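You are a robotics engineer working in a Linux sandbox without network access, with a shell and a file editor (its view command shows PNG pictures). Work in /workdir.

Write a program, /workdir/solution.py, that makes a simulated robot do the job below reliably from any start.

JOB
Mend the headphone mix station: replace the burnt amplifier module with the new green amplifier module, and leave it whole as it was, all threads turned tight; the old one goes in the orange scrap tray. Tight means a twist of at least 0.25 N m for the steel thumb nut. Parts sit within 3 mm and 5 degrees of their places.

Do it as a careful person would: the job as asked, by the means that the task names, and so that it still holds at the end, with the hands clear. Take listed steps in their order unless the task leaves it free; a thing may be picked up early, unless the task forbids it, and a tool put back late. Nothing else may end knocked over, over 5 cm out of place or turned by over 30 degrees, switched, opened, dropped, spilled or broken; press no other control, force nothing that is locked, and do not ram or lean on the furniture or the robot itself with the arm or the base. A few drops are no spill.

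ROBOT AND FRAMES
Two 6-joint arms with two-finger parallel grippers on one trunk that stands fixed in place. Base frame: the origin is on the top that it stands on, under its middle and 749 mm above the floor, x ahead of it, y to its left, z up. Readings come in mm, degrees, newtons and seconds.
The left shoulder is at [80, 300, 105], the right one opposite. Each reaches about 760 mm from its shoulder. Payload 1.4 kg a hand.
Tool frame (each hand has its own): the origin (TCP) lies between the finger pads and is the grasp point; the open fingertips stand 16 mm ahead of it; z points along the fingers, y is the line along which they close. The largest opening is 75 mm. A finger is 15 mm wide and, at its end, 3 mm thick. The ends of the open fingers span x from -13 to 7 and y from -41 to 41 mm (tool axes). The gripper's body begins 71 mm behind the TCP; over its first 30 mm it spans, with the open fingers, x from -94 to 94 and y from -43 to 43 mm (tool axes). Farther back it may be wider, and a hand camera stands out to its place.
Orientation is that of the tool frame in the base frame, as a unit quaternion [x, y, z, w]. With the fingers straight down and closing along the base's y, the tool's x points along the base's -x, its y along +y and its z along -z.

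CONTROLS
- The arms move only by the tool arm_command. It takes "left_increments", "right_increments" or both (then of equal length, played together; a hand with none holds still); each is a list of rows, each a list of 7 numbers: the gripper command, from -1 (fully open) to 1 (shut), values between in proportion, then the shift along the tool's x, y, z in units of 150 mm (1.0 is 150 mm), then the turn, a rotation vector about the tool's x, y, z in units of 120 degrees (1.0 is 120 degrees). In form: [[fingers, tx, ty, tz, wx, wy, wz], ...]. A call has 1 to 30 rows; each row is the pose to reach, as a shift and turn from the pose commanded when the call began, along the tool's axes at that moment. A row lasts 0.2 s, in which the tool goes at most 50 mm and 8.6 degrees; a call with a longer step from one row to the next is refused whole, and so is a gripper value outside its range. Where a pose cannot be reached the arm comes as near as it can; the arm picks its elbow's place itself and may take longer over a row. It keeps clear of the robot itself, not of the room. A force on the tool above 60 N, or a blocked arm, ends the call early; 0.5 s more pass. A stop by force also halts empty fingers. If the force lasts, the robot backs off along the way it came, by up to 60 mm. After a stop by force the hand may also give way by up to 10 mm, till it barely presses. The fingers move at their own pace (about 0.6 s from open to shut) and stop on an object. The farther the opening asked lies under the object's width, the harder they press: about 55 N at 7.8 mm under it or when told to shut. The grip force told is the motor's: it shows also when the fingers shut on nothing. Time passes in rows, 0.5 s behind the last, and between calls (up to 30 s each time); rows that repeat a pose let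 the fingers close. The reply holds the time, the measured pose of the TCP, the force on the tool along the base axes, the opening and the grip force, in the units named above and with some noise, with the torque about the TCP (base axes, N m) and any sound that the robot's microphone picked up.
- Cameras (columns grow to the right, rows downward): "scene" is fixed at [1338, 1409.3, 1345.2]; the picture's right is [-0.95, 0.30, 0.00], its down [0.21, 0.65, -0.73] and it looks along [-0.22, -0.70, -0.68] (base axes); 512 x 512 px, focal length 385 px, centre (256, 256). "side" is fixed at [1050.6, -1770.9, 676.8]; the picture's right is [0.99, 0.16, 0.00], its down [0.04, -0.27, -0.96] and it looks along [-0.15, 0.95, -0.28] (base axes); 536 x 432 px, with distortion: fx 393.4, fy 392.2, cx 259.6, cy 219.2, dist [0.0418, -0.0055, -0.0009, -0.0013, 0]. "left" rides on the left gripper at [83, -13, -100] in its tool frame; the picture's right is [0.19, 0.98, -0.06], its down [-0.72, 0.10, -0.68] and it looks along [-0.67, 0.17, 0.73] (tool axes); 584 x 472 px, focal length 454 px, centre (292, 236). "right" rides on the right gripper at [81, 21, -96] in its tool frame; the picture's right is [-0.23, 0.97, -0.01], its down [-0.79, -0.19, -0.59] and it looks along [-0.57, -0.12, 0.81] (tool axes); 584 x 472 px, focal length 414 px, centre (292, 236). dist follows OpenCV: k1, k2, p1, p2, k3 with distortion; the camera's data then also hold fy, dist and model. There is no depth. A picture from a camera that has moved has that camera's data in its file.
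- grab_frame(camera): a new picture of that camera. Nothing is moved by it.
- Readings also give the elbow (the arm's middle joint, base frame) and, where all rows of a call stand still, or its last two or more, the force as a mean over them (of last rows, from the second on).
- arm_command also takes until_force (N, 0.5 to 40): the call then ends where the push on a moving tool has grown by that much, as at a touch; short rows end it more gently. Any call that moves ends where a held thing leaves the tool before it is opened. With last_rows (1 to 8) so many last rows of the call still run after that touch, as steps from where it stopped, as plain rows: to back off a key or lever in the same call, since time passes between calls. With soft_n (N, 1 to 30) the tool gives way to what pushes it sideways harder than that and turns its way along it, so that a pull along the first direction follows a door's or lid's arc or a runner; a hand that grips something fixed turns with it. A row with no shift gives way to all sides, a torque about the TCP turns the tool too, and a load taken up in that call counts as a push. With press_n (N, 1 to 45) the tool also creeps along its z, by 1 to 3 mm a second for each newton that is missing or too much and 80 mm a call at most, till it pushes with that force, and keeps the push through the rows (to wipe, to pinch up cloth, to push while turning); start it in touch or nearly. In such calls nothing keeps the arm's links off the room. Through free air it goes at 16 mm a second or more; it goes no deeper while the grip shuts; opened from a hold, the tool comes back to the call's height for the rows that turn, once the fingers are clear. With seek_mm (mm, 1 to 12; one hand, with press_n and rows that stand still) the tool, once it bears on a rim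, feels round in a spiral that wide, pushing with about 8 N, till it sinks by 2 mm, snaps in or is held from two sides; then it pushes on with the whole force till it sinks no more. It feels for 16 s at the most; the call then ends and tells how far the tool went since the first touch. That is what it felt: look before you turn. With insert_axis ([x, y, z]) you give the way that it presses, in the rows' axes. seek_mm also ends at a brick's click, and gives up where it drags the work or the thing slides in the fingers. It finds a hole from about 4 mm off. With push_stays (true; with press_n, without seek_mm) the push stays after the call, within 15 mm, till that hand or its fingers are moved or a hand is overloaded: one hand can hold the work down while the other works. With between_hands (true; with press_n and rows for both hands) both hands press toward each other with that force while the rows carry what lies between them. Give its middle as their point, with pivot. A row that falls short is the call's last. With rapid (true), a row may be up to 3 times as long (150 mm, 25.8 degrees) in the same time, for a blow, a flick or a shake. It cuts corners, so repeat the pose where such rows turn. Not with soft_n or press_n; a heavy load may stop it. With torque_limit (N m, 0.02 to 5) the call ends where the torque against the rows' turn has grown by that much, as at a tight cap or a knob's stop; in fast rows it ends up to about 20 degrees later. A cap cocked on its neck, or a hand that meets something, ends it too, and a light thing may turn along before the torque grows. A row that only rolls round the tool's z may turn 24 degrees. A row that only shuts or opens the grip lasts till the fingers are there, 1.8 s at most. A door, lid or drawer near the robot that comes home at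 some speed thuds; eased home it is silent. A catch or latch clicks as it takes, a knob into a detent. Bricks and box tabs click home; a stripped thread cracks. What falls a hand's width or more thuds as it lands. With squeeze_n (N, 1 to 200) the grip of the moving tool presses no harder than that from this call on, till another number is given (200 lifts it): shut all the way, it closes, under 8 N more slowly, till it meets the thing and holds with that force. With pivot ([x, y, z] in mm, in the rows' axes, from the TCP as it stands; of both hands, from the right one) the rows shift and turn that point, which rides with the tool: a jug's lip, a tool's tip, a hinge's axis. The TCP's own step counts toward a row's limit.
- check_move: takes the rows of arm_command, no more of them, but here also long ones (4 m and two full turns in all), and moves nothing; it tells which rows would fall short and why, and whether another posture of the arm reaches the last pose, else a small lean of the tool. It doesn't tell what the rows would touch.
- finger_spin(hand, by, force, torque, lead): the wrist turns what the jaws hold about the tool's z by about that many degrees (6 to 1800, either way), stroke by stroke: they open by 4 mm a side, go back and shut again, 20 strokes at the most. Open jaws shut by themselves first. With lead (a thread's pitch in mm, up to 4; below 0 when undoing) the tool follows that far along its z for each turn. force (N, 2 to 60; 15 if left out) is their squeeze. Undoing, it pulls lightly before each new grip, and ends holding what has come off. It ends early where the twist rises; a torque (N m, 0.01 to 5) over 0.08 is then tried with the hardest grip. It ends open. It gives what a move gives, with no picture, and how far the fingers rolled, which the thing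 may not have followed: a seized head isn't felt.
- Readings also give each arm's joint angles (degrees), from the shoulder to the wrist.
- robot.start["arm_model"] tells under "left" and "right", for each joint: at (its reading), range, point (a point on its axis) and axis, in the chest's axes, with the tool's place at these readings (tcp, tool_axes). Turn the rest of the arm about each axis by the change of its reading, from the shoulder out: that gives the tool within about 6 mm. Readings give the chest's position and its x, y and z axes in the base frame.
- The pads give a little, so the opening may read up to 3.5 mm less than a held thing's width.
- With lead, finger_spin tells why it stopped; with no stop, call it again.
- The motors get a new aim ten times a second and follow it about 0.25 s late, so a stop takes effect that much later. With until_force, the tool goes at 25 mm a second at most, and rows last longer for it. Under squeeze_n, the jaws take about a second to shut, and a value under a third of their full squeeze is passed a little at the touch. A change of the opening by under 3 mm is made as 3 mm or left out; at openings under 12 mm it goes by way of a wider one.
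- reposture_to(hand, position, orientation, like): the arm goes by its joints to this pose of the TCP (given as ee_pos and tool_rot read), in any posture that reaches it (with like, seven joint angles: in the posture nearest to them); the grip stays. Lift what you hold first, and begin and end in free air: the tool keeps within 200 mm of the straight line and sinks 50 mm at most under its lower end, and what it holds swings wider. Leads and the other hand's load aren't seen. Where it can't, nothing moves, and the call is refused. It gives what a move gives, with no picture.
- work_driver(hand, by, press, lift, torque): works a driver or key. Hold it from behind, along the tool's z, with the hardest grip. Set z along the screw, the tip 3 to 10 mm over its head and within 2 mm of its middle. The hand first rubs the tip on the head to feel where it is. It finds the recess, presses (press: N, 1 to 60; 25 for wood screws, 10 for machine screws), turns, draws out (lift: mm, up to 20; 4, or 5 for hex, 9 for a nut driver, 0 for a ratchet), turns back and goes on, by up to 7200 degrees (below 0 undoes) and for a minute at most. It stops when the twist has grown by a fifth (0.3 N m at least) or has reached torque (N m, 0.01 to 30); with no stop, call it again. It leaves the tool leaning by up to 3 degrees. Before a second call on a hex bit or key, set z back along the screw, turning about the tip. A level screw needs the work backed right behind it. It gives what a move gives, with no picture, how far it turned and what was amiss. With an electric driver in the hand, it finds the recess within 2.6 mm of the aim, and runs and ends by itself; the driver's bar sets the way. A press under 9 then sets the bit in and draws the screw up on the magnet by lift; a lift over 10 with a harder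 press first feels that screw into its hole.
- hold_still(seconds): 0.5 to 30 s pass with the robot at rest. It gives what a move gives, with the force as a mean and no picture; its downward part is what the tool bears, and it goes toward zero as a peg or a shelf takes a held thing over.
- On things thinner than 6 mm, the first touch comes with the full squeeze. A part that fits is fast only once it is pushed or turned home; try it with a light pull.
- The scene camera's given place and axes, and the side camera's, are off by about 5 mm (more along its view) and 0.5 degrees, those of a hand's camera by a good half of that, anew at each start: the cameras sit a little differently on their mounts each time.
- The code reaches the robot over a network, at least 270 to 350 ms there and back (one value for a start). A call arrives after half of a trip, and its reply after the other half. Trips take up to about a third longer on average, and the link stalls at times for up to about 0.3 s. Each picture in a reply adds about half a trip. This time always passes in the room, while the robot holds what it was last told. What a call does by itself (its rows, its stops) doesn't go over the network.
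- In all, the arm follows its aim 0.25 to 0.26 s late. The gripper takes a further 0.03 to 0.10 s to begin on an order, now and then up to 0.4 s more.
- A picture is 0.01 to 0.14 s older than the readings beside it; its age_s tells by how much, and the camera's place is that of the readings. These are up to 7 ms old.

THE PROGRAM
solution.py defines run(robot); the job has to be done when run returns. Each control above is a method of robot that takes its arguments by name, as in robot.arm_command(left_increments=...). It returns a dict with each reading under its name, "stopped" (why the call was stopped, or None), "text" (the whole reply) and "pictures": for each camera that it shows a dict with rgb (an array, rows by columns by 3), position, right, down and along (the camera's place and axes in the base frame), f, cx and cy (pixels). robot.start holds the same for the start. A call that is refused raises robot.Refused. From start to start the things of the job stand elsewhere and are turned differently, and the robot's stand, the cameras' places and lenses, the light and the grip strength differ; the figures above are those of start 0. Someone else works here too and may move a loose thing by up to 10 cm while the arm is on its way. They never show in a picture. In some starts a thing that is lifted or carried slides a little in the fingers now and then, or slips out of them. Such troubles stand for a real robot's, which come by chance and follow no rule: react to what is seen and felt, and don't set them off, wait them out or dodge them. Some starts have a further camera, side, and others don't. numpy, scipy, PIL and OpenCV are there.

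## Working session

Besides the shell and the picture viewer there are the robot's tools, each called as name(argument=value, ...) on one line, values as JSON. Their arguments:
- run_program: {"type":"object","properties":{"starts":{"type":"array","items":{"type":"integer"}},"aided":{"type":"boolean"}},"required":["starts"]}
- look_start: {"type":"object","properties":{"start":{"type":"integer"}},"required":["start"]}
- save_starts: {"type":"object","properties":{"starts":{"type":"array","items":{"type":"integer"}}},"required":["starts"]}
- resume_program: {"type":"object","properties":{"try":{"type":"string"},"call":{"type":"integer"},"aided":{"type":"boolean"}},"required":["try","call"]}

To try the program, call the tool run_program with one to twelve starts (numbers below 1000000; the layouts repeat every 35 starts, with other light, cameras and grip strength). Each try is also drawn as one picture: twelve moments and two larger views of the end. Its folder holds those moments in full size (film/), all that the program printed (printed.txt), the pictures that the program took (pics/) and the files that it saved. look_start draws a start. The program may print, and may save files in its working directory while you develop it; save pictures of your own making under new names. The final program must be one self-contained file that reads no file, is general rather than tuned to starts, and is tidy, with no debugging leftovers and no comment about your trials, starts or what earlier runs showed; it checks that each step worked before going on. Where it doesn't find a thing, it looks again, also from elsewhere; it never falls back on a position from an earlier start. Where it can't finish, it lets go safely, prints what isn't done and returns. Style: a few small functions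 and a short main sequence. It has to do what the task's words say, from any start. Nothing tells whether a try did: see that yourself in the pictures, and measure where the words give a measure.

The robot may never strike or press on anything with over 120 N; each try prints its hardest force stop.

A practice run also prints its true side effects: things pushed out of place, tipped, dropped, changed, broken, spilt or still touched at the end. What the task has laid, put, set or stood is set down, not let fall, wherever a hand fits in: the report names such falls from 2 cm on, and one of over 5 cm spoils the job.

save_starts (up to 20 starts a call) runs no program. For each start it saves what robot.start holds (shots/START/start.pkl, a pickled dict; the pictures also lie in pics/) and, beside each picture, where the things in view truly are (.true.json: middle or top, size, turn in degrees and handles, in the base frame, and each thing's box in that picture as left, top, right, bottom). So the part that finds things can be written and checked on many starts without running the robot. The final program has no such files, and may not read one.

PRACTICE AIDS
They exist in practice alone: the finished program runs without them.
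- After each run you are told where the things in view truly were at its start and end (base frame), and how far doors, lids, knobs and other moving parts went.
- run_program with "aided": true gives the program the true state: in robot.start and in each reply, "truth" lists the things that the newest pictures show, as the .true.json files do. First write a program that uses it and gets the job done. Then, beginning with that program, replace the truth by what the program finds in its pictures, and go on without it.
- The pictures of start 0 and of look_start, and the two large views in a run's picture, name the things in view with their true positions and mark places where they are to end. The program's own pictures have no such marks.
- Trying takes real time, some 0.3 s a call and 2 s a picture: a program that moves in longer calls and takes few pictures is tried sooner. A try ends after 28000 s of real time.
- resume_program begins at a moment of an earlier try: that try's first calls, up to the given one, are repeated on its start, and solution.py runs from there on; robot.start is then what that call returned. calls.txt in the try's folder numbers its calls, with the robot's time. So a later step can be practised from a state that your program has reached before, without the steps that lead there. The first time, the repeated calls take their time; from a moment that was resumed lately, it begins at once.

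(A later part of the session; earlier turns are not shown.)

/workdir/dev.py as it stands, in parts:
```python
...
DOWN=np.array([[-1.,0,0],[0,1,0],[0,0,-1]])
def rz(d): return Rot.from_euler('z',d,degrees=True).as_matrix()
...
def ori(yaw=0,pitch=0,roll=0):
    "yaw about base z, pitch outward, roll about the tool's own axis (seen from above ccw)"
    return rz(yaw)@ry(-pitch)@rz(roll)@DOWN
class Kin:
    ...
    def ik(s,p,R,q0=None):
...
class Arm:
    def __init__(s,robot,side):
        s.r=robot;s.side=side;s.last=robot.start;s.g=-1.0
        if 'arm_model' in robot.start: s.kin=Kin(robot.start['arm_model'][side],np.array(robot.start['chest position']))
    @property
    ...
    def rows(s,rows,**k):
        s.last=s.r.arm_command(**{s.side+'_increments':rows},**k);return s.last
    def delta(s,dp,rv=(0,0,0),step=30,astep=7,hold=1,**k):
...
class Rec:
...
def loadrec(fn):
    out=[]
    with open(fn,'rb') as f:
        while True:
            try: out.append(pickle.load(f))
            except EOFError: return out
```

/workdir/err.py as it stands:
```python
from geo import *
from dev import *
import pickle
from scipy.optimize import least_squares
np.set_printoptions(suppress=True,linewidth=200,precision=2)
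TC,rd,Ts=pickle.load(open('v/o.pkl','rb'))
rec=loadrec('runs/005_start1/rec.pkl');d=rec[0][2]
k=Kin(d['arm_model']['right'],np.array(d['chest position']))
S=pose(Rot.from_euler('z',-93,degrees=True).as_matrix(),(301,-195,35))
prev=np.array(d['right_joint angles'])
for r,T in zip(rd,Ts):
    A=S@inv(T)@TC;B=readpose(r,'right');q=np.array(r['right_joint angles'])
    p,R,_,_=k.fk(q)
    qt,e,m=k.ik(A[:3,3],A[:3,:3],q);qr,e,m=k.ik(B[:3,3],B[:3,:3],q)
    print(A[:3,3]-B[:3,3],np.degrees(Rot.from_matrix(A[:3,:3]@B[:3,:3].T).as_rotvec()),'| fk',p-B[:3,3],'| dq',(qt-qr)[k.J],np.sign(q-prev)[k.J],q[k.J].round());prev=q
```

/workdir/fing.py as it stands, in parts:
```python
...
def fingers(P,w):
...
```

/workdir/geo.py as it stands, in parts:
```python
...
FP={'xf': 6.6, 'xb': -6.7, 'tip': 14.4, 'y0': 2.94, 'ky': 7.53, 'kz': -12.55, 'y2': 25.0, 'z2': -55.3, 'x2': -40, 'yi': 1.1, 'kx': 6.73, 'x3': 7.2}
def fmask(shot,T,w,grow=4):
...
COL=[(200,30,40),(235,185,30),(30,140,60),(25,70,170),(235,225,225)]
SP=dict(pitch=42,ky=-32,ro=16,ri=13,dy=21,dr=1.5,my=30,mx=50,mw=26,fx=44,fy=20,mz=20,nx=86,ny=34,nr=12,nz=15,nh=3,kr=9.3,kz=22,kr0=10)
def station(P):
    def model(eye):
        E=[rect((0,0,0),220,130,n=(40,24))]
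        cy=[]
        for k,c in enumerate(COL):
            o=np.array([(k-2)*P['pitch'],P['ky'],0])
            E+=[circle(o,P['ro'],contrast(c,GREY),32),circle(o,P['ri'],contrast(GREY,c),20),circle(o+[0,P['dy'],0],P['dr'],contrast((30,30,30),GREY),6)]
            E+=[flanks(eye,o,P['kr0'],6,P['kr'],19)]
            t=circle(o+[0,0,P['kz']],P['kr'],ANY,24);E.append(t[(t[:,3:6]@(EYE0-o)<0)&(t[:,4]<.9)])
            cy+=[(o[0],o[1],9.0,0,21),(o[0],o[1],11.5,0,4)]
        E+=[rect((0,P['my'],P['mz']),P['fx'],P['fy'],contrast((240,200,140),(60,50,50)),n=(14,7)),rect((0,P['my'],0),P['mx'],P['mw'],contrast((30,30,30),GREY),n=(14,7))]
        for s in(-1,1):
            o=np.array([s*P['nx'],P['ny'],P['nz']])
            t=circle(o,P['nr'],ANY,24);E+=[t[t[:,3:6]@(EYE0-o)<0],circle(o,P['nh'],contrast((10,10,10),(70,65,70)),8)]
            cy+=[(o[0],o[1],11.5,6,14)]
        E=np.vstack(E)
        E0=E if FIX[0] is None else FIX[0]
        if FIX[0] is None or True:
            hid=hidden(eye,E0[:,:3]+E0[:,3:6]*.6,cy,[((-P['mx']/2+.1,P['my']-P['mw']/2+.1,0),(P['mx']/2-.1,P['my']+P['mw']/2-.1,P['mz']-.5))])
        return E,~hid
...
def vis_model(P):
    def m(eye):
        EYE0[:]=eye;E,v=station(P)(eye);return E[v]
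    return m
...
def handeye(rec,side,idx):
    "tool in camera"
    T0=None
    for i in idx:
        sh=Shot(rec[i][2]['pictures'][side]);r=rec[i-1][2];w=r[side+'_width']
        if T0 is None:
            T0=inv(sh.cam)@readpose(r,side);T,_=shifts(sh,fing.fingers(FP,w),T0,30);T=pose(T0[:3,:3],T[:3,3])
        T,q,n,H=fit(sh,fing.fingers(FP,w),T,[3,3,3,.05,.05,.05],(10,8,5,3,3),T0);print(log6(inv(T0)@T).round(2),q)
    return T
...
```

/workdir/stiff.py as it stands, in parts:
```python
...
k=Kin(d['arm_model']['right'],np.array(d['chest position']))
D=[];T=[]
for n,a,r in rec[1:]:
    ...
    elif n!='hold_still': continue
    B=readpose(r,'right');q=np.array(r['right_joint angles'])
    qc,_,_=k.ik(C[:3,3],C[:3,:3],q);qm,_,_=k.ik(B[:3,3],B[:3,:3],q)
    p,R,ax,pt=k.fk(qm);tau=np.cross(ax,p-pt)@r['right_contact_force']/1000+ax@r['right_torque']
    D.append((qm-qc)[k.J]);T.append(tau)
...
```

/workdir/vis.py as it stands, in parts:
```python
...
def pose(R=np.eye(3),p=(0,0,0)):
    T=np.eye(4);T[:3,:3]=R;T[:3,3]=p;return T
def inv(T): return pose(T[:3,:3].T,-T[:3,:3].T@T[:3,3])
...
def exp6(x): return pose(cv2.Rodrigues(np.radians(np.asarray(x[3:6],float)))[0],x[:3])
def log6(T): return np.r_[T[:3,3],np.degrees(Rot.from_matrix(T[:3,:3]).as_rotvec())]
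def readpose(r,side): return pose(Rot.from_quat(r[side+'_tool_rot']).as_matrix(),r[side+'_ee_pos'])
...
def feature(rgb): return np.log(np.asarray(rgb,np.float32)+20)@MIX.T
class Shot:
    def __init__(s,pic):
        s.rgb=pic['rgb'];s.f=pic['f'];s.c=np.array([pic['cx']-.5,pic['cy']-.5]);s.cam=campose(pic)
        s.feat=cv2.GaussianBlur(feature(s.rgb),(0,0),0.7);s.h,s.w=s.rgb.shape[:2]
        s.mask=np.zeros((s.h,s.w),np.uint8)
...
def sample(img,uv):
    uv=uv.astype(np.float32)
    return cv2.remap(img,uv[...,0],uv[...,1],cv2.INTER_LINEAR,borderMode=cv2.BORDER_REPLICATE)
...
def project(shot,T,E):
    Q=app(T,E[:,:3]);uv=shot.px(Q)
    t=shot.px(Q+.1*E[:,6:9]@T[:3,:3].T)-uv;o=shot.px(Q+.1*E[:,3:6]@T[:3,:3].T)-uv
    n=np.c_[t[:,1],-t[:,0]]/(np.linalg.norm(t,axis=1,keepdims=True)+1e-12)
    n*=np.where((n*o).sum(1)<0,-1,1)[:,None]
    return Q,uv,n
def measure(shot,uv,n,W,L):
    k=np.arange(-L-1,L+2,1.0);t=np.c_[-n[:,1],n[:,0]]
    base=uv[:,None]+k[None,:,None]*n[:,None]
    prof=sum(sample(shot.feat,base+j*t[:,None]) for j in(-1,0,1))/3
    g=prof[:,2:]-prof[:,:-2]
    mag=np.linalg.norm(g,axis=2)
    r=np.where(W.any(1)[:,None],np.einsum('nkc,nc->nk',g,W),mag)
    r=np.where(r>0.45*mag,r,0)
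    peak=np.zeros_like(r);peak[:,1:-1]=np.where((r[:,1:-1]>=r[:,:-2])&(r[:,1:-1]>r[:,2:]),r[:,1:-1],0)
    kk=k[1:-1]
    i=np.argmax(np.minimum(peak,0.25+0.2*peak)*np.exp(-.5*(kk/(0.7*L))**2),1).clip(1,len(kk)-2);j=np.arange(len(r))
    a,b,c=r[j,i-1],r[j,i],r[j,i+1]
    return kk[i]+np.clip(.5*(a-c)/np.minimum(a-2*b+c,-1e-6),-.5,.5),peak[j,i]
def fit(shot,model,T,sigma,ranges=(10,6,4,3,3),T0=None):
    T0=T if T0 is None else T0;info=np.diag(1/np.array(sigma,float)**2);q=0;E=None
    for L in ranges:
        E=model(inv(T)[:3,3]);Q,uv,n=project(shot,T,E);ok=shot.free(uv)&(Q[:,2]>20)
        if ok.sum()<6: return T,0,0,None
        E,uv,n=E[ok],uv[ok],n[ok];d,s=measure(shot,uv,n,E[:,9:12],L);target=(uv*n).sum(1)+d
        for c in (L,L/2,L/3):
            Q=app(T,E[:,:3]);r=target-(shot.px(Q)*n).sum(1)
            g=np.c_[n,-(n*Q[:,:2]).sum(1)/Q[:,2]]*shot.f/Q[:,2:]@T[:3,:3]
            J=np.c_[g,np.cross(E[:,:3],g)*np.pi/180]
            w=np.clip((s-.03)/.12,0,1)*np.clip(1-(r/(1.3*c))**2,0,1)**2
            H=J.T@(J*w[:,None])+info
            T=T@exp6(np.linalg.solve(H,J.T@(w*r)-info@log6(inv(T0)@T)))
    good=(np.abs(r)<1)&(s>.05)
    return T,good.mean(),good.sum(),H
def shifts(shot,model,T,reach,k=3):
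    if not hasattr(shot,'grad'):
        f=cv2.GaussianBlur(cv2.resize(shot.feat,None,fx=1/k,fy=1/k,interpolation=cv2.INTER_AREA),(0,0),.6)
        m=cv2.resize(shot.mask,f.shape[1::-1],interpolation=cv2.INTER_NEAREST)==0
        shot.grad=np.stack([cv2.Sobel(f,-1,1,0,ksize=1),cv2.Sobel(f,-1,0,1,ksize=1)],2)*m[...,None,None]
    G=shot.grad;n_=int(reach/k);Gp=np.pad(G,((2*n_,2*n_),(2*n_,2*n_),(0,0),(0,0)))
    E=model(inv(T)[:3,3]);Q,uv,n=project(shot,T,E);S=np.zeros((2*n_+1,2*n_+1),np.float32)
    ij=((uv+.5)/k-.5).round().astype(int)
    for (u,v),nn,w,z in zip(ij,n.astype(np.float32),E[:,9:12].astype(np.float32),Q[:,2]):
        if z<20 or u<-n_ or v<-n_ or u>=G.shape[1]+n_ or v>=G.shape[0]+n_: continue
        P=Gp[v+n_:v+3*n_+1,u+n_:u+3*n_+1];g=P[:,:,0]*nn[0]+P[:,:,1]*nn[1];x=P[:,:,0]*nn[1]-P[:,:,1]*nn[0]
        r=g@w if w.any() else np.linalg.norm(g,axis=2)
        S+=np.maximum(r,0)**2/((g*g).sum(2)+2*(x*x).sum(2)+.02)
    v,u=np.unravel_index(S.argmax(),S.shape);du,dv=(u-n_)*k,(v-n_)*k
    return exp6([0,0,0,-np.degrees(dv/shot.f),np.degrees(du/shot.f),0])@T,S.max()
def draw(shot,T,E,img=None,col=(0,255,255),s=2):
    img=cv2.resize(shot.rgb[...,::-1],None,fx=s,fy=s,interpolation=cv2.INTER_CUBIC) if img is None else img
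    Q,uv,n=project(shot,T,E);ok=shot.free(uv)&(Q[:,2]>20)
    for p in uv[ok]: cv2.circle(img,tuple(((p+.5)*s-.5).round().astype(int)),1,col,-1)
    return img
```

```bash
cd /workdir; sed -i "s/^D=\[\];T=\[\]/D=[];T=[];C=None;rec=rec[:1]+rec[2:-3]/" stiff.py; cat >> stiff.py <<'E'
for a,b,w in list(zip(D,T,W))[:22]: print(a,b,w)
E
python3 stiff.py runs/007_start1/rec.pkl | grep -v "^ \[\|^\[\["
```

```text
0 K [54.66  0.16] res 0.32 dq range -0.37 1.46 tau -0.21 1.83
1 K [85.44  0.14] res 0.88 dq range -5.97 0.8 tau -8.34 0.62
2 K [77.94 -0.05] res 0.434 dq range -4.48 0.75 tau -5.88 1.31
3 K [6.09 0.13] res 0.507 dq range -0.91 9.16 tau -1.43 1.97
4 K [5.79 0.01] res 0.128 dq range -0.36 1.98 tau -0.31 0.46
5 K [ 7.16 -0.01] res 0.07 dq range -0.38 1.55 tau -0.16 0.26
[0.94 0.67 1.35 0.07 0.05 0.02] [ 2.01  1.58 10.8   0.09  0.07  0.04]
[ 0.2   0.8  -0.51  0.32 -0.12  0.54] [-0.15 -0.36 -1.92 -1.43  0.08 -0.02] [ 6.3  -1.8   1.4   0.03  0.07 -0.06]
[ 0.04 -0.8  -0.48  0.72 -0.12  0.38] [ 0.03 -0.29 -0.09  0.18 -0.03  0.05] [-0.3   0.3   1.3   0.01  0.04 -0.04]
[ 0.04 -0.78 -0.64  0.86 -0.12  0.38] [ 0.1  -0.24 -0.18  0.06 -0.09  0.05] [ 0.2   0.4   1.    0.04  0.04 -0.03]
[ 0.08 -0.97 -0.88  1.29 -0.12  0.3 ] [ 0.02 -1.51 -1.13  0.1  -0.03  0.01] [ 0.4   0.    5.2   0.06 -0.03 -0.01]
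[ 0.13 -1.72 -1.74  2.91 -0.11  0.36] [ 0.14 -2.84 -2.29  0.07  0.06 -0.01] [ 1.4   0.1   9.7  -0.04  0.01  0.01]
[ 0.1  -2.48 -2.54  4.46 -0.12  0.33] [ 0.18 -4.65 -3.51  0.35  0.1  -0.01] [ 1.5   0.2  16.2  -0.04  0.04  0.02]
[ 0.13 -3.32 -3.31  6.07 -0.11  0.36] [ 0.21 -5.89 -4.54  0.36  0.04  0.01] [ 2.2   0.2  20.4   0.03  0.03  0.  ]
[ 0.15 -4.22 -3.87  7.65 -0.09  0.38] [ 0.13 -7.   -5.14  0.74  0.1  -0.01] [ 1.8   0.   24.9   0.08  0.12  0.01]
[ 0.09 -5.26 -4.23  9.16 -0.07  0.32] [ 0.63 -8.34 -5.88  1.06 -0.03  0.04] [ 1.5   1.7  29.9  -0.02  0.09  0.03]
[ 0.27 -5.42 -4.48  7.92 -0.06  0.62] [ 0.7  -7.97 -5.71  1.   -0.06  0.05] [ 1.3   2.   29.1  -0.02  0.2   0.03]
[-0.17 -5.97 -2.92  8.92 -0.11  0.06] [ 0.39 -7.28 -4.03  1.97 -0.02  0.06] [-2.3   1.8  27.5   0.07  0.14  0.02]
[ 0.04 -5.24 -4.24  9.14 -0.07  0.27] [ 0.35 -7.85 -5.48  1.09  0.08  0.06] [ 1.2   1.   28.4  -0.01  0.15 -0.02]
[-0.37 -5.37 -4.13  8.75  0.9  -0.38] [-0.08 -7.69 -5.39  1.08  0.36 -0.09] [ 0.8  -0.6  28.    0.05  0.17  0.04]
[ 1.03 -5.75 -3.6   8.48 -0.3   1.38] [ 0.99 -8.25 -5.07  1.71 -0.31  0.19] [-0.9   3.7  30.5   0.01  0.11 -0.02]
[-0.06 -5.57 -3.95  8.65 -0.3   0.17] [ 0.41 -8.03 -4.95  1.65 -0.01  0.04] [-1.3   1.6  29.7   0.05  0.09  0.03]
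[-0.   -4.74 -3.39  7.04 -0.35  0.11] [ 0.29 -7.1  -5.02  0.98  0.06 -0.01] [ 1.1   0.6  25.8   0.05  0.21  0.04]
[ 0.12 -3.83 -2.69  5.4  -0.23  0.24] [ 0.17 -5.72 -3.88  0.95 -0.02  0.06] [ 0.3   0.6  21.    0.12  0.16 -0.03]
[ 0.12 -3.   -1.92  3.79 -0.23  0.24] [ 0.35 -4.45 -3.15  0.65 -0.01  0.01] [ 0.8   0.9  16.3   0.    0.17  0.03]
[ 0.1  -2.23 -1.07  2.17 -0.23  0.21] [-0.   -2.52 -1.23  0.86  0.06  0.03] [-1.6   0.4   9.9   0.03  0.08 -0.01]
[ 0.15 -1.48 -0.2   0.55 -0.23  0.26] [-0.08 -1.21 -0.36  0.67  0.07  0.  ] [-1.6   0.1   5.2   0.03  0.08  0.  ]
[ 0.11 -0.56  0.48 -0.43 -0.34  0.22] [-0.21  0.27  0.99  0.66  0.07  0.01] [-3.    0.   -0.1   0.02 -0.05 -0.01]
[ 0.12  0.12  0.75 -0.91 -0.36  0.24] [ 0.08  0.42  0.55  0.15 -0.09  0.06] [-0.9   0.6  -1.3   0.   -0.04 -0.03]
```

```bash
cd /workdir; python3 - <<'E'
import re
s=open('vis.py').read()
a=s.index('def measure');b=s.index('def fit(')
s=s[:a]+'''def measure(shot,uv,n,W,L):
    k=np.arange(-L-2,L+3,1.0);t=np.c_[-n[:,1],n[:,0]]
    base=uv[:,None]+k[None,:,None]*n[:,None]
    rgb=sum(sample(shot.soft,base+j*t[:,None]) for j in(-1,0,1))/3
    prof=feature(rgb)
    g=prof[:,2:]-prof[:,:-2]
    mag=np.linalg.norm(g,axis=2)
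    r=np.where(W.any(1)[:,None],np.einsum('nkc,nc->nk',g,W),mag)
    r=np.where(r>0.45*mag,r,0)
    peak=np.zeros_like(r);peak[:,1:-1]=np.where((r[:,1:-1]>=r[:,:-2])&(r[:,1:-1]>r[:,2:]),r[:,1:-1],0)
    kk=k[1:-1]
    i=np.argmax(np.minimum(peak,0.25+0.2*peak)*np.exp(-.5*(kk/(0.7*L))**2),1).clip(2,len(kk)-3);j=np.arange(len(r))
    lin=rgb[:,2:]-rgb[:,:-2];near=np.einsum('nkc,nc->nk',lin[j[:,None],i[:,None]+np.arange(-2,3)],lin[j,i])
    m=near[:,1:4].argmax(1);a,b,c=near[j,m],near[j,m+1],near[j,m+2]
    return kk[i]+m-1+np.clip(.5*(a-c)/np.minimum(a-2*b+c,-1e-6),-.5,.5),peak[j,i]
'''+s[b:]
s=s.replace("s.feat=cv2.GaussianBlur(feature(s.rgb),(0,0),0.7);","s.soft=cv2.GaussianBlur(s.rgb.astype(np.float32),(0,0),0.7);s.feat=feature(s.soft);s.maps={};")
a=s.index('def shifts');b=s.index('def draw(')
s=s[:a]+'''PAD=80
def response(shot,key,k=3):
    if not hasattr(shot,'grad'):
        f=cv2.GaussianBlur(cv2.resize(shot.feat,None,fx=1/k,fy=1/k,interpolation=cv2.INTER_AREA),(0,0),.6)
        m=(cv2.resize(shot.mask,f.shape[1::-1],interpolation=cv2.INTER_NEAREST)==0)[...,None]
        shot.grad=cv2.Sobel(f,-1,1,0,ksize=1)*m,cv2.Sobel(f,-1,0,1,ksize=1)*m
    if key not in shot.maps:
        gx,gy=shot.grad;c,s=np.cos(key[0]*np.pi/8),np.sin(key[0]*np.pi/8);w=np.float32(key[1:])
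        g,x=gx*np.float32(c)+gy*np.float32(s),gx*np.float32(s)-gy*np.float32(c);gg=np.einsum('ijc,ijc->ij',g,g)
        r=np.maximum(g@w,0)**2 if w.any() else gg
        shot.maps[key]=np.pad(r/(gg+2*np.einsum('ijc,ijc->ij',x,x)+.02),PAD)
    return shot.maps[key]
def shifts(shot,model,T,reach,k=3):
    m=min(int(reach/k),PAD//2)
    E=model(inv(T)[:3,3]);Q,uv,n=project(shot,T,E);S=np.zeros((2*m+1,2*m+1),np.float32)
    ij=((uv+.5)/k-.5).round().astype(int);o=(np.arctan2(n[:,1],n[:,0])*8/np.pi).round().astype(int)%16
    ok=(Q[:,2]>20)&(ij>=-m).all(1)&(ij<(shot.w//k+m,shot.h//k+m)).all(1)
    for (u,v),a,w in zip((ij[ok]+PAD).tolist(),o[ok].tolist(),E[ok,9:12].tolist()):
        S+=response(shot,(a,*w))[v-m:v+m+1,u-m:u+m+1]
    v,u=np.unravel_index(S.argmax(),S.shape);du,dv=(u-m)*k,(v-m)*k
    return exp6([0,0,0,-np.degrees(dv/shot.f),np.degrees(du/shot.f),0])@T,S.max()
'''+s[b:]
open('vis.py','w').write(s)
s=open('geo.py').read()
s=s.replace("SP=dict(pitch=42,ky=-32,ro=16,ri=13,dy=21,dr=1.5,my=30,mx=50,mw=26,fx=44,fy=20,mz=20,nx=86,ny=34,nr=12,nz=15,nh=3,kr=9.3,kz=22,kr0=10)","SP=dict(pitch=42,ky=-32,ro=16.8,ri=14,dy=21.5,dr=1.7,my=28,mx=60,mw=28,fx=52.6,fy=19,mz=20,nx=86,ny=34,nr=12,nz=15,nh=2.8,kr=10.4,kz=22,kr0=10.7)")
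open('geo.py','w').write(s)
E
sed -i "s/FP=dict(xf=2.*/FP={'xf': 6.6, 'xb': -6.7, 'tip': 14.4, 'y0': 2.94, 'ky': 7.53, 'kz': -12.55, 'y2': 25.0, 'z2': -55.3, 'x2': -43, 'yi': 1.5, 'kx': 6.73, 'x3': 7.2}/" fing.py; python3 fing.py | sed -n 6,8p; time python3 geo.py | tail -3; python3 err.py | head -3
```

```text
{'xf': 6.44, 'xb': -6.81, 'tip': 14.34, 'y0': 3.0, 'ky': 7.61, 'kz': -12.59, 'y2': 26.83, 'z2': -59.26, 'x2': -44.7, 'yi': 1.85, 'kx': 6.67, 'x3': 7.12} 0.9697634174274133
[-0.    0.12  0.    0.04 -0.    0.02] [2.65 1.83 2.72 0.18 0.19 0.17]
[-4.85821494  3.97747786  1.22915946  0.30163284  0.30715542  0.13925609] [0.94 0.95 0.95 0.99 0.99 0.98 0.96 1.   0.98 0.96 0.98 0.98 0.97 0.98
{'pitch': 42.17, 'ky': -32.11, 'ro': 17.01, 'ri': 14.0, 'dy': 21.57, 'dr': 1.78, 'my': 26.32, 'mx': 59.44, 'mw': 29.02, 'fx': 52.59, 'fy': 22.45, 'mz': 19.84, 'nx': 86.31, 'ny': 34.26, 'nr': 12.3, 'nz': 14.64, 'nh': 3.02, 'kr': 10.38, 'kz': 22.37, 'kr0': 11.42} 0.9087430528905897
[0.9  0.89 0.9  0.89 0.91 0.93 0.89 0.93 0.88 0.88 0.94 0.94 0.9  0.91
 0.93 0.9  0.94 0.9 ]
[ 0.22 -0.97 -0.5 ] [-1.31 -1.    1.14] | fk [ 0.01 -0.08  0.18] | dq [ 1.07 -0.31  0.35 -0.3   1.6  -0.33] [ 1. -1.  1. -1.  1.  1.] [ 28. -12. 108.  75.  91.   8.]
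[ 0.19 -1.14 -0.84] [-1.11 -1.    1.28] | fk [-0.11 -0.37  0.1 ] | dq [ 1.04 -0.39  0.48 -0.38  1.41 -0.49] [ 1. -1. -1.  1.  1.  1.] [ 31. -16. 103.  83.  92.  11.]
[0.05 0.17 0.03] [-1.31 -1.25  1.54] | fk [-0.18 -0.18 -0.04] | dq [ 1.36 -0.46  0.38 -0.47  1.71 -0.31] [-1.  1. -1.  1. -1. -1.] [26. -2. 91. 87. 91.  6.]
real	0m21.843s
user	0m19.032s
sys	0m1.389s
```

```bash
cd /workdir; sed -i "s/^SP=dict.*/SP=dict(pitch=42,ky=-32,ro=17,ri=14,dy=21.5,dr=1.75,my=26,mx=60,mw=30,fx=52.3,fy=22.3,mz=20,nx=86,ny=34,nr=12.2,nz=14.7,nh=3,kr=10.3,kz=22.3,kr0=10.8)/; s/rect((0,0,0),220,130/rect((0,0,0),219.3,129.5/" geo.py; cat > lab.py <<'E'
from geo import *
from dev import Kin,Rec,ori,DOWN,rz,ry,rx
import fing
np.set_printoptions(suppress=True,linewidth=200,precision=2)
KP=np.array([80,80,80,10,10,10.])
class Arm:
    def __init__(s,robot,side,model=None):
        s.r=robot;s.side=side;s.last=robot.start;s.g=-1.0
        s.kin=Kin((model or robot.start['arm_model'])[side],np.array([0,0,105.]));s.cmd=s.read;s.fr=np.array([.45,.8,.7,.8,.4,.5])
    @property
    def read(s): return readpose(s.last,s.side)
    @property
    def width(s): return s.last[s.side+'_width']
    @property
    def force(s): return np.array(s.last[s.side+'_contact_force'])
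    @property
    def q(s): return np.array(s.last[s.side+'_joint angles'])
    def joints(s,T): return s.kin.ik(T[:3,3],T[:3,:3],s.q)[0]
    def fk(s,q): p,R,_,_=s.kin.fk(q);return pose(R,p)
    def sh(s,t):
        r=s.last;print(t,r['t'],s.read[:3,3],log6(s.read@pose(DOWN.T))[3:],'F',r[s.side+'_contact_force'],r[s.side+'_torque'],'w',s.width,r[s.side+'_gripper_force'],r['stopped'] or '',[l for l in r['text'].split('\n') if not l.startswith(('left','right','chest','t:'))] or '')
    def send(s,poses,**k):
        rows=[[float(s.g),*(log6(inv(s.cmd)@T)/np.repeat([150,120],3)).tolist()] for T in poses]
        s.last=s.r.arm_command(**{s.side+'_increments':rows},**k);s.cmd=poses[-1]
        if s.last['stopped'] or 'press_n' in k: s.cmd=s.read
        return s.last
    def move(s,T,step=30,astep=7,hold=0,**k):
        x=log6(inv(s.cmd)@T);n=max(1,int(np.ceil(max(np.linalg.norm(x[:3])/step,np.linalg.norm(x[3:])/astep))))
        return s.send([s.cmd@exp6(x*(i+1)/n) for i in range(n)]+[T]*hold,**k)
    def jump(s,T):
        s.last=s.r.reposture_to(hand=s.side,position=T[:3,3].tolist(),orientation=Rot.from_matrix(T[:3,:3]).as_quat().tolist());s.cmd=T
    def grip(s,w,**k):
        s.g=1-w/37.5;return s.send([s.cmd],**k)
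    def settle(s,T,tol=.4,n=6,v=False):
        qt=s.joints(T);J=s.kin.J
        for i in range(n):
            e=log6(inv(s.read)@T)
            if v:print('   settle',e)
            if np.linalg.norm(e[:3])<tol and np.linalg.norm(e[3:])<tol: break
            qm=s.joints(s.read);qc=s.joints(s.cmd);d=(qt-qm)[J];lag=(qc-qm)[J]
            need=np.abs(d)>np.array([.03,.04,.04,.08,.1,.15])
            sg=np.sign(d);qc[J]+=need*(d+sg*np.maximum(.75*s.fr-sg*lag,0))
            s.move(s.fk(qc))
        return i
    def comp(s):
        p,R,ax,pt=s.kin.fk(s.q);J=np.c_[np.cross(ax,p-pt)/1000,ax].T
        return J@np.diag(1/KP)@J.T*np.repeat([1000,57.3],3)[:,None]
    def shot(s):
        sh=Shot(s.r.grab_frame(camera=s.side)['pictures'][s.side]);sh.tool=s.read;sh.width=s.width
        if hasattr(s,'TC'): fmask(sh,s.TC,s.width)
        return sh
    def calib(s):
        sh=s.shot();T0=inv(sh.cam)@s.read;m=fing.fingers(FP,s.width);T,_=shifts(sh,m,T0,30);T=pose(T0[:3,:3],T[:3,3])
        s.TC,q,n,H=fit(sh,m,T,[3,3,3,.05,.05,.05],(10,8,5,3,3),T0);print('calib',log6(inv(T0)@s.TC),q)
    def find(s,model,S,wide=False,sig=(10,10,10,5,5,5),sh=None):
        "object pose in the read frame"
        sh=sh or s.shot();T=s.TC@inv(sh.tool)@S;best=None
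        for rot in((-4,-2,0,2,4) if wide else (0,)):
          for dz in((-8,0,8) if wide else (0,)):
            T1,sc=shifts(sh,model,exp6([0,0,dz,0,0,rot])@T,75 if wide else 24)
            if best is None or sc>best[0]:best=sc,T1
        T,q,n,H=fit(sh,model,best[1],sig,(12,8,6,4,3,3));S2=sh.tool@inv(s.TC)@T
        print('find',round(q,2),n,log6(inv(S)@S2));return S2
def up(T,d): return pose(p=(0,0,d))@T
def at(S,p,yaw): return S@pose(rz(yaw)@DOWN,p)
E
cat > solution.py <<'E'
import sys,os; sys.path.insert(0,'/workdir')
from lab import *
def run(robot):
    robot=Rec(robot)
    a=Arm(robot,'right');M=vis_model(SP)
    a.jump(pose(ori(0,0),(330,-360,110)));a.calib()
    S=pose(rz(-93),(301,-195,35));yaw=110
    a.move(at(S,(0,-40,90),yaw));S=a.find(M,S,True)
    a.grip(34)
    spots=[(330,-390),(330,-430),(290,-390),(290,-430),(250,-390)]
    for k in range(5):
        p=np.array([(k-2)*42,-32,0.])
        a.move(at(S,p+[0,0,60],yaw));S=a.find(M,S)
        G=at(S,p+[0,0,21],yaw)
        a.move(up(G,22));a.settle(up(G,22),v=True);S=a.find(M,S);G=at(S,p+[0,0,21],yaw)
        a.move(G,step=10);a.settle(G,v=True);S=a.find(M,S);a.sh('at')
        a.grip(0);a.sh('grip');a.shot()
        C=a.comp();print(C[:,2])
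        for i in range(10):
            a.move(up(a.cmd,5),hold=2);a.sh('pull')
            if a.read[2,3]>G[2,3]+25:break
        a.move(up(G,45));a.shot()
        P=pose(ori(0,0),(*spots[k],-8+20))
        a.move(up(P,90));a.move(up(P,10));a.sh('above');a.move(up(P,-8),step=4,hold=2);a.sh('down');a.grip(34);a.move(up(P,40));a.shot();a.move(up(P,100))
    a.move(at(S,(0,-40,90),yaw));a.shot()
    a.move(at(S,(0,-30,50),yaw));a.shot()
E
```

```text
(no output)
```

run_program(starts=[1])

```text
start 1: the program ran to its end; ended at 221 s after 189 calls; force stops 0; side effects: none; picture: runs/008_start1/film.png
truly, at the start (base frame, mm): mix station case middle [301.0, -195.0, 21.0], turned -93.0 degrees; mix station faceplate middle [301.0, -195.0, 44.0], turned -93.0 degrees; green amplifier module middle [22.0, -535.0, 7.0], turned 157.0 degrees; steel thumb nut middle [330.0, -283.0, 43.0], turned -93.0 degrees; blue level knob middle [267.0, -235.0, 48.0], turned -93.0 degrees; white level knob middle [264.0, -277.0, 48.0], turned -93.0 degrees; orange scrap tray top [206.0, -527.0, 5.0], turned 15.0 degrees; pink polishing cloth middle [292.0, 290.0, 10.0], its own corners [[275.0, 401.0, -7.0], [298.0, 308.0, -7.0], [385.0, 237.0, -7.0], [196.0, 269.0, -7.0]], 32% lying open; care kit leaflet middle [631.0, 195.0, 227.0], turned -86.0 degrees; mix station leaflet middle [657.0, -246.0, 227.0], turned -88.0 degrees; orange scrap tray middle [206.0, -527.0, 12.0], turned 15.0 degrees; grey spares board middle [146.0, -541.0, 0.0], turned -84.0 degrees
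truly, at the end (base frame, mm): mix station case middle [338.0, -483.0, 21.0], turned -107.0 degrees; mix station faceplate middle [338.0, -483.0, 44.0], turned -107.0 degrees; green amplifier module middle [19.0, -536.0, 7.0], turned 152.0 degrees; steel thumb nut middle [395.0, -410.0, 43.0], turned -107.0 degrees; steel thumb nut middle [346.0, -575.0, 43.0], turned -107.0 degrees; red level knob middle [332.0, -393.0, 48.0], turned -107.0 degrees; yellow level knob middle [319.0, -433.0, 48.0], turned -107.0 degrees; blue level knob middle [295.0, -514.0, 48.0], turned -107.0 degrees; white level knob middle [283.0, -554.0, 48.0], turned -107.0 degrees; orange scrap tray top [190.0, -602.0, 5.0], turned -8.0 degrees; pink polishing cloth middle [292.0, 290.0, 10.0], its own corners [[275.0, 401.0, -7.0], [298.0, 308.0, -7.0], [385.0, 237.0, -7.0], [196.0, 269.0, -7.0]], 32% lying open; care kit leaflet middle [631.0, 195.0, 227.0], turned -86.0 degrees; orange scrap tray middle [190.0, -602.0, 12.0], turned -8.0 degrees; grey spares board middle [127.0, -595.0, 0.0], turned -110.0 degrees; mix station leaflet middle [657.0, -246.0, 227.0], turned -88.0 degrees
[-0.03, -0.05, 0.0] w 0.0 43.3  
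pull 160.7 [ 216.5 -269.    72.8] [12.75  3.56 -1.38] F [0.5, -0.8, -2.0] [-0.02, -0.07, 0.02] w 0.0 43.8  
pull 162.1 [ 216.  -269.    77.7] [12.75  3.56 -1.49] F [-0.5, 0.5, -2.6] [0.0, -0.04, 0.01] w 0.0 43.9  
pull 163.5 [ 216.6 -269.1   83. ] [12.75  3.45 -1.49] F [0.7, 0.4, -1.6] [-0.01, -0.01, 0.01] w 0.0 44.1  
above 168.4 [ 290.1 -427.5   57.4] [-0.34 -1.6   0.23] F [-0.9, 0.3, 25.2] [0.07, -0.4, 0.1] w 0.0 43.4  
down 170.7 [ 287.5 -427.1   52.8] [-0.11 -0.69  0.  ] F [-1.2, 2.3, 33.8] [0.04, -0.66, 0.09] w 0.0 43.6  
find 0.01 2 [-4.35 -0.06  8.02 -1.82  0.28 -0.41]
   settle [ 1.51  1.65  2.91 -0.55  0.55  0.13]
   settle [ 0.77  0.18 -0.62 -0.11 -0.16  0.15]
   settle [-0.08  0.01 -0.34  0.37 -0.39 -0.28]
   settle [ 1.21 -0.38  0.51  0.02  0.53  0.17]
   settle [-1.45  0.38 -0.53  0.13 -0.84 -0.19]
   settle [ 0.44 -1.1  -0.81 -0.01 -0.16  0.39]
find 0.0 0 [-8.98 -1.5   5.76  0.86  1.88  2.16]
   settle [ 0.52  0.93  3.21 -0.61  0.18 -0.64]
   settle [ 0.69  0.04 -0.64  0.15 -0.65  0.18]
   settle [-1.09 -0.39 -1.78  0.04 -0.76  0.05]
   settle [ 1.01  0.38  0.11 -0.17  0.51 -0.26]
   settle [-0.34 -0.37 -0.48  0.03 -0.65  0.17]
   settle [1.39 0.17 0.33 0.04 0.38 0.2 ]
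find 0.0 0 [-5.83 -8.41 -2.76 -2.67  1.36  1.49]
at 193.3 [ 189.7 -299.9   65. ] [ 3.55  6.65 -0.8 ] F [1.4, 0.3, 1.7] [0.03, 0.01, -0.04] w 34.0 0.0  
grip 195.1 [ 189.8 -299.7   65. ] [ 3.55  6.54 -0.8 ] F [0.4, 0.1, 1.7] [-0.02, -0.07, 0.01] w 0.0 43.7  
[-0.98  0.19  1.05  0.05  0.21 -0.02]
pull 197.0 [ 186.  -299.5   66.4] [ 3.67  7.57 -0.8 ] F [-1.1, -0.2, -0.7] [-0.03, -0.06, 0.01] w 0.0 43.4  
pull 198.4 [ 185.  -299.2   70.1] [ 3.67  8.03 -0.8 ] F [-1.4, -0.5, -1.1] [-0.02, -0.04, 0.0] w 0.0 44.0  
pull 199.8 [ 184.3 -299.4   74.8] [ 3.67  8.37 -0.92] F [0.7, -0.4, -0.6] [-0.02, 0.0, 0.03] w 0.0 43.9  
pull 201.2 [ 184.6 -299.4   80. ] [ 3.67  8.26 -0.8 ] F [-0.3, 0.9, -1.0] [-0.05, -0.02, -0.01] w 0.0 44.1  
pull 202.6 [ 184.8 -299.2   85.1] [ 3.67  8.26 -0.8 ] F [-0.2, -1.0, -1.4] [0.0, -0.06, 0.01] w 0.0 43.7  
pull 204.0 [ 184.4 -299.3   89.9] [ 3.67  8.37 -0.92] F [0.4, -0.7, -1.8] [-0.02, -0.02, 0.04] w 0.0 43.7  
pull 205.4 [ 185.6 -299.3   94.3] [ 3.67  8.26 -0.8 ] F [-0.1, 0.0, -1.6] [-0.01, -0.03, -0.01] w 0.0 43.4  
above 209.9 [ 253.1 -390.    27.2] [ 0.23 -0.69 -0.11] F [0.5, 0.4, 1.4] [0.05, 0.07, -0.04] w 0.0 43.2  
down 212.1 [ 253.2 -389.9   13.7] [ 0.34 -0.57 -0.11] F [-1.1, 0.7, 9.8] [0.09, -0.84, 0.03] w 0.0 43.3
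```

```bash
cd /workdir; head -50 runs/008_start1/printed.txt | cut -c1-220
```

```text
calib [-4.98  3.79  1.38  0.03  0.02 -0.02] 0.9560439560439561
find 0.86 397 [-1.64 -3.78  1.16 -1.34  1.1  -1.3 ]
find 0.9 330 [-0.52 -1.24 -0.66 -0.28  0.36  0.  ]
   settle [ 1.36  3.47  5.75 -0.37  0.79  0.05]
   settle [-0.55 -0.12 -0.76 -0.13 -0.11  0.06]
   settle [ 1.14  0.14 -0.62  0.32 -0.04 -0.3 ]
   settle [ 0.19 -0.67  0.43  0.08  0.04 -0.05]
   settle [-0.07  1.44  0.3  -0.14  0.02 -0.53]
   settle [-0.68  0.23  0.35 -0.   -0.2   0.05]
find 0.89 290 [-0.08 -0.1  -0.48 -0.07  0.02  0.07]
   settle [ 1.13  0.03  4.77  0.11  0.34 -0.01]
   settle [-0.83 -0.23 -1.38 -0.07 -0.03  0.1 ]
   settle [-1.4   1.78 -0.73 -0.13 -0.38 -0.26]
   settle [ 1.64 -1.33 -0.37  0.02  0.21 -0.01]
   settle [-0.71  1.99 -1.61 -0.15 -0.27 -0.13]
   settle [-1.63  0.34 -0.68 -0.14 -0.39  0.32]
find 0.85 246 [ 1.2   1.58  0.52  0.16 -0.03 -0.26]
at 23.1 [ 273.5 -106.5   59.3] [ 1.95  0.92 15.63] F [-2.2, -1.3, -0.8] [-0.05, 0.05, 0.01] w 34.0 0.0  
grip 24.9 [ 273.3 -107.4   59.3] [ 1.72  0.8  15.51] F [0.2, 0.0, -0.6] [-0.08, 0.04, 0.05] w 19.9 56.9  
[-0.26  0.27  1.62  0.17 -0.01 -0.01]
pull 26.8 [ 273.  -107.9   59.6] [ 1.61  0.92 15.51] F [-2.0, -1.3, -3.7] [0.06, 0.01, 0.02] w 19.9 57.0  
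pull 28.2 [ 273.  -108.1   59.9] [ 1.61  1.03 15.51] F [-2.8, -2.1, -8.1] [0.14, 0.1, -0.02] w 19.9 56.9  
pull 29.6 [ 274.4 -106.1   63.2] [ 1.95  0.92 15.4 ] F [-3.0, -3.6, -11.8] [0.37, 0.14, -0.01] w 19.9 57.2  
pull 31.0 [ 276.1 -102.3   66.6] [ 2.76  0.57 15.28] F [-2.2, -2.2, -11.7] [0.49, 0.13, -0.07] w 19.9 57.5  
pull 32.4 [277.4 -98.9  70.9] [ 3.68  0.34 15.28] F [-2.2, -2.8, -12.4] [0.66, 0.15, -0.05] w 19.9 57.2  
pull 33.8 [278.  -96.8  74.4] [ 4.14  0.46 15.3 ] F [-2.4, -2.3, -13.5] [0.73, 0.2, -0.01] w 19.9 57.2  
pull 35.2 [278.2 -93.9  78.8] [ 4.94  0.57 15.29] F [-2.5, -1.4, -13.5] [0.86, 0.24, -0.03] w 20.1 56.7  
pull 36.6 [279.2 -91.2  83.9] [ 5.75  0.57 15.29] F [-2.6, -2.1, -14.3] [1.03, 0.27, -0.07] w 20.2 57.1  
pull 38.0 [279.7 -90.7  88.1] [ 5.86  0.57 15.29] F [-1.5, -2.0, -14.1] [1.09, 0.35, -0.01] w 20.2 56.6  
above 43.7 [ 332.9 -386.8   55.1] [ 0.34 -1.83 -0.23] F [4.2, 0.3, 22.7] [0.18, 0.48, -0.04] w 19.9 56.9  
down 45.9 [ 331.3 -386.8   52.3] [ 0.34 -1.83 -0.23] F [2.8, 0.9, 31.4] [0.21, 0.39, 0.1] w 19.9 56.6  
find 0.02 8 [ -1.81 -10.19  -3.14  -3.15   8.29  -0.47]
   settle [ 0.48 -0.2  -0.85 -0.55 -0.5  -0.25]
   settle [-0.12  0.65 -1.22 -0.22 -0.36 -0.11]
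   settle [0.39 0.15 0.63 0.14 0.37 0.08]
   settle [-1.01 -0.8  -0.91  0.09 -0.23  0.25]
   settle [-0.26  0.39  0.05 -0.03 -0.12  0.14]
   settle [ 2.19 -2.08  1.04  0.01  0.48 -0.03]
find 0.04 12 [  3.95 -15.06   5.22  -3.52  -1.05   0.23]
   settle [ 1.67 -0.4   4.11 -0.22  0.8  -0.46]
   settle [ 0.65  0.26 -0.82 -0.24 -0.08  0.17]
   settle [-0.08  0.7  -0.9   0.14 -0.25  0.05]
   settle [ 0.71 -0.38 -0.03  0.03  0.41  0.34]
   settle [-0.12  0.72  0.12 -0.11 -0.02 -0.29]
   settle [-0.73 -0.19 -0.52  0.1  -0.17  0.4 ]
find 0.04 11 [  7.63 -10.08   0.46  -2.55  -3.69  -2.49]
at 69.7 [ 248.6 -154.8   69.9] [10.13  6.33 15.31] F [-1.6, -0.1, -0.3] [0.05, -0.08, 0.0] w 33.9 0.2  
grip 71.5 [ 248.6 -154.7   69.9] [10.13  6.22 15.31] F [-2.8, -1.0, -2.0] [0.06, 0.01, 0.01] w 0.0 43.7  
[-0.7   0.44  1.5   0.2   0.13 -0.06]
pull 73.4 [ 248.9 -154.7   74.7] [10.13  6.45 15.31] F [-2.6, -0.7, -1.0] [0.04, -0.02, -0.01] w 0.0 44.4  
```

View /workdir/runs/008_start1/film.png

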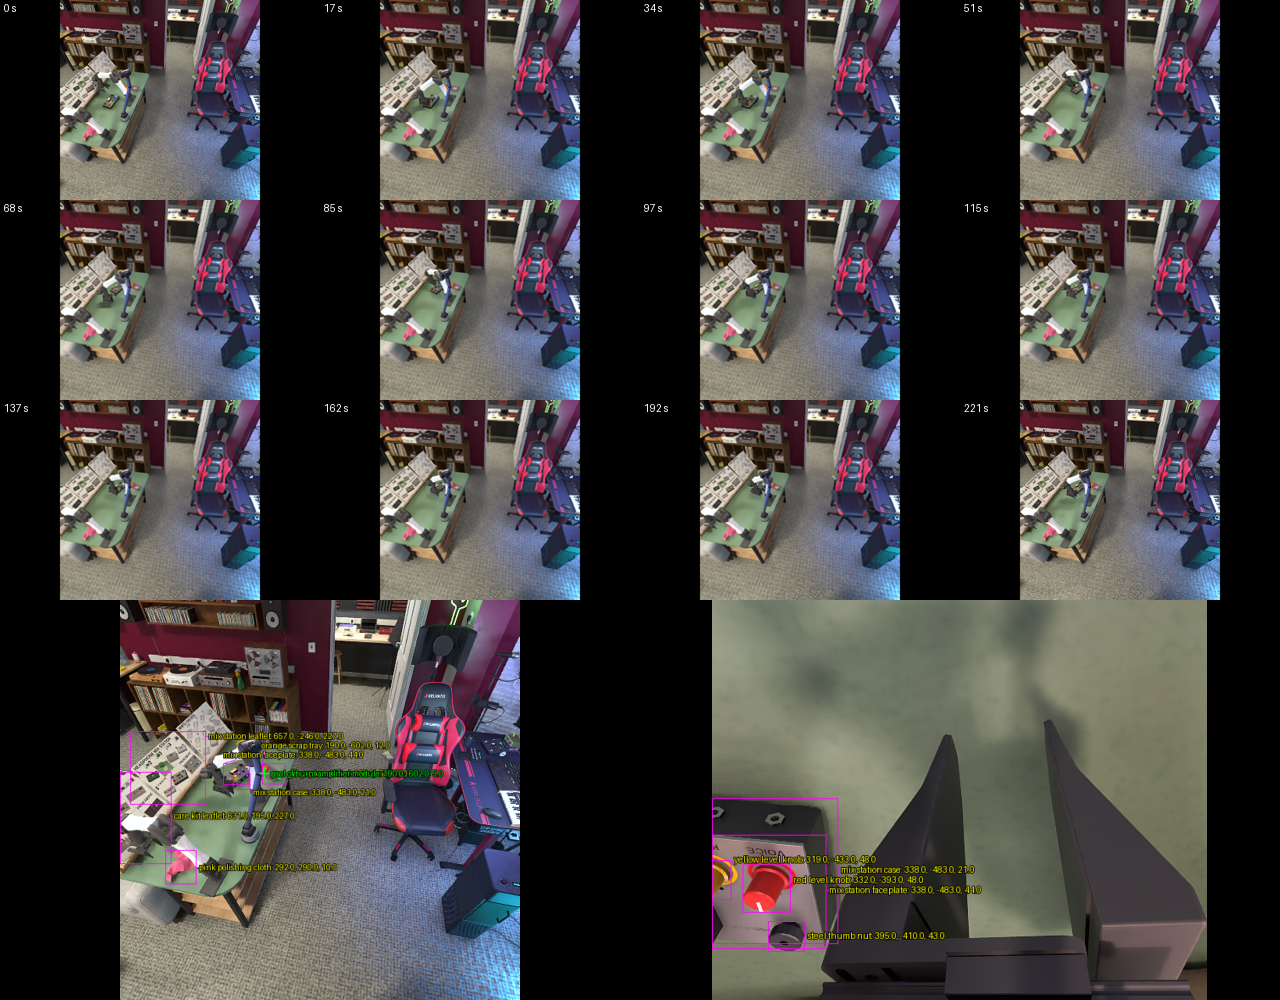

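```bash
cd /workdir; cat > lag.py <<'E'
from dev import *
from vis import *
import sys
np.set_printoptions(suppress=True,linewidth=200,precision=2)
rec=loadrec(sys.argv[1]);d=rec[0][2];side=sys.argv[4] if len(sys.argv)>4 else 'right'
k=Kin(d['arm_model'][side],np.array(d['chest position']));C=None;pc=pm=np.zeros(7)
for i,(n,a,r) in enumerate(rec):
    if n=='reposture_to' and a['hand']==side: C=pose(Rot.from_quat(a['orientation']).as_matrix(),a['position'])
    elif n=='arm_command' and C is not None and side+'_increments' in a:
        row=np.array(a[side+'_increments'][-1]);C=C@exp6(np.r_[row[1:4]*150,row[4:]*120])
    else: continue
    B=readpose(r,side);q=np.array(r[side+'_joint angles'])
    qc,_,_=k.ik(C[:3,3],C[:3,:3],q);qm,_,_=k.ik(B[:3,3],B[:3,:3],q)
    if int(sys.argv[2])<=i<int(sys.argv[3]): print(i,'dcmd',(qc-pc)[k.J],'dq',(qm-pm)[k.J],'lag',(qc-qm)[k.J])
    pc,pm=qc,qm
E
python3 lag.py runs/008_start1/rec.pkl 0 27
```

```text
1 dcmd [-10.79  10.45  96.59  72.98  90.01 -10.79] dq [-10.6   11.39  95.79  73.55  89.9  -10.26] lag [-0.19 -0.94  0.81 -0.57  0.11 -0.53]
3 dcmd [ 37.08 -10.67   8.25   2.41  -0.01  20.08] dq [ 36.35 -10.88   9.09   1.23  -0.55  18.76] lag [ 0.53 -0.74 -0.03  0.61  0.65  0.78]
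5 dcmd [-0.01 -0.    0.01 -0.   -0.01 -0.01] dq [ 0.07  0.02 -0.16  0.42  0.15  0.41] lag [ 0.45 -0.77  0.13  0.19  0.49  0.37]
6 dcmd [11.44 12.66 -7.86 -4.52 -1.7  12.74] dq [11.54 11.14 -7.25 -3.37 -0.58 12.81] lag [ 0.36  0.75 -0.48 -0.97 -0.63  0.29]
8 dcmd [ 0.16  0.29  3.55 -3.88 -0.45  0.16] dq [ 0.16  0.29  2.55 -4.15 -0.44  0.06] lag [ 0.35  0.75  0.53 -0.7  -0.64  0.39]
9 dcmd [ 0.35  0.75  0.53 -0.7  -0.64  0.39] dq [ 0.46  0.82  0.64 -0.73 -0.56  0.44] lag [ 0.24  0.69  0.42 -0.67 -0.72  0.34]
10 dcmd [-0.69 -1.35 -1.05 -0.    0.    0.  ] dq [-0.4   0.08 -0.12 -0.18 -0.39 -0.04] lag [-0.05 -0.75 -0.51 -0.5  -0.33  0.38]
11 dcmd [ 0.67 -0.15 -0.    1.3   0.94 -0.  ] dq [ 0.35 -0.13 -0.11  0.25  0.25  0.1 ] lag [ 0.28 -0.76 -0.4   0.56  0.36  0.27]
12 dcmd [-0.67  0.    1.05 -0.   -0.   -0.  ] dq [-0.28 -0.15  0.23  0.03  0.2   0.19] lag [-0.11 -0.61  0.42  0.52  0.16  0.09]
13 dcmd [ 0.67  1.34 -1.04 -0.   -0.6  -0.76] dq [ 0.2   0.15 -0.17  0.16 -0.21 -0.39] lag [ 0.36  0.58 -0.45  0.35 -0.23 -0.29]
14 dcmd [-0.   -0.01  1.05 -1.19  0.    0.  ] dq [ 0.11  0.25 -0.03 -0.22  0.   -0.  ] lag [ 0.25  0.32  0.62 -0.61 -0.22 -0.28]
16 dcmd [-0.33  0.43  3.41 -4.33  0.23  0.3 ] dq [-0.18  0.4   3.31 -4.22  0.03 -0.06] lag [ 0.1   0.36  0.73 -0.72 -0.02  0.08]
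17 dcmd [ 0.34  0.59  0.73 -0.72  0.   -0.  ] dq [ 0.24  0.35  1.06 -1.    0.03  0.12] lag [ 0.2   0.6   0.4  -0.44 -0.05 -0.04]
18 dcmd [-0.68 -0.01 -1.25  1.31 -0.   -0.  ] dq [-0.37  0.   -0.07  0.43 -0.07 -0.02] lag [-0.11  0.59 -0.78  0.44  0.02 -0.01]
19 dcmd [ 0.68 -0.   -0.26 -1.19 -0.    0.  ] dq [ 0.37  0.27 -0.54 -0.34  0.08  0.14] lag [ 0.2   0.32 -0.49 -0.41 -0.06 -0.15]
20 dcmd [-0.68 -1.18  1.3   1.2  -0.   -0.38] dq [-0.4  -0.18  0.63  0.08 -0.03 -0.3 ] lag [-0.07 -0.68  0.18  0.7  -0.04 -0.23]
21 dcmd [ 0.67 -0.08 -1.05  0.11  0.   -0.  ] dq [ 0.35  0.02 -0.24  0.31 -0.06 -0.11] lag [ 0.25 -0.77 -0.63  0.5   0.02 -0.12]
22 dcmd [-0.67 -0.1  -0.11 -1.3   0.    0.75] dq [-0.28 -0.04 -0.29 -0.53  0.1   0.2 ] lag [-0.14 -0.83 -0.45 -0.27 -0.08  0.42]
24 dcmd [ 0.  0. -0.  0.  0. -0.] dq [ 0.01 -0.15  0.17 -0.    0.26  0.12] lag [-0.15 -0.68 -0.61 -0.27 -0.34  0.3 ]
26 dcmd [-0.   -0.24 -0.87  1.11 -0.    0.  ] dq [-0.02  0.01 -0.06  0.21  0.04 -0.02] lag [-0.14 -0.93 -1.42  0.63 -0.38  0.32]
```

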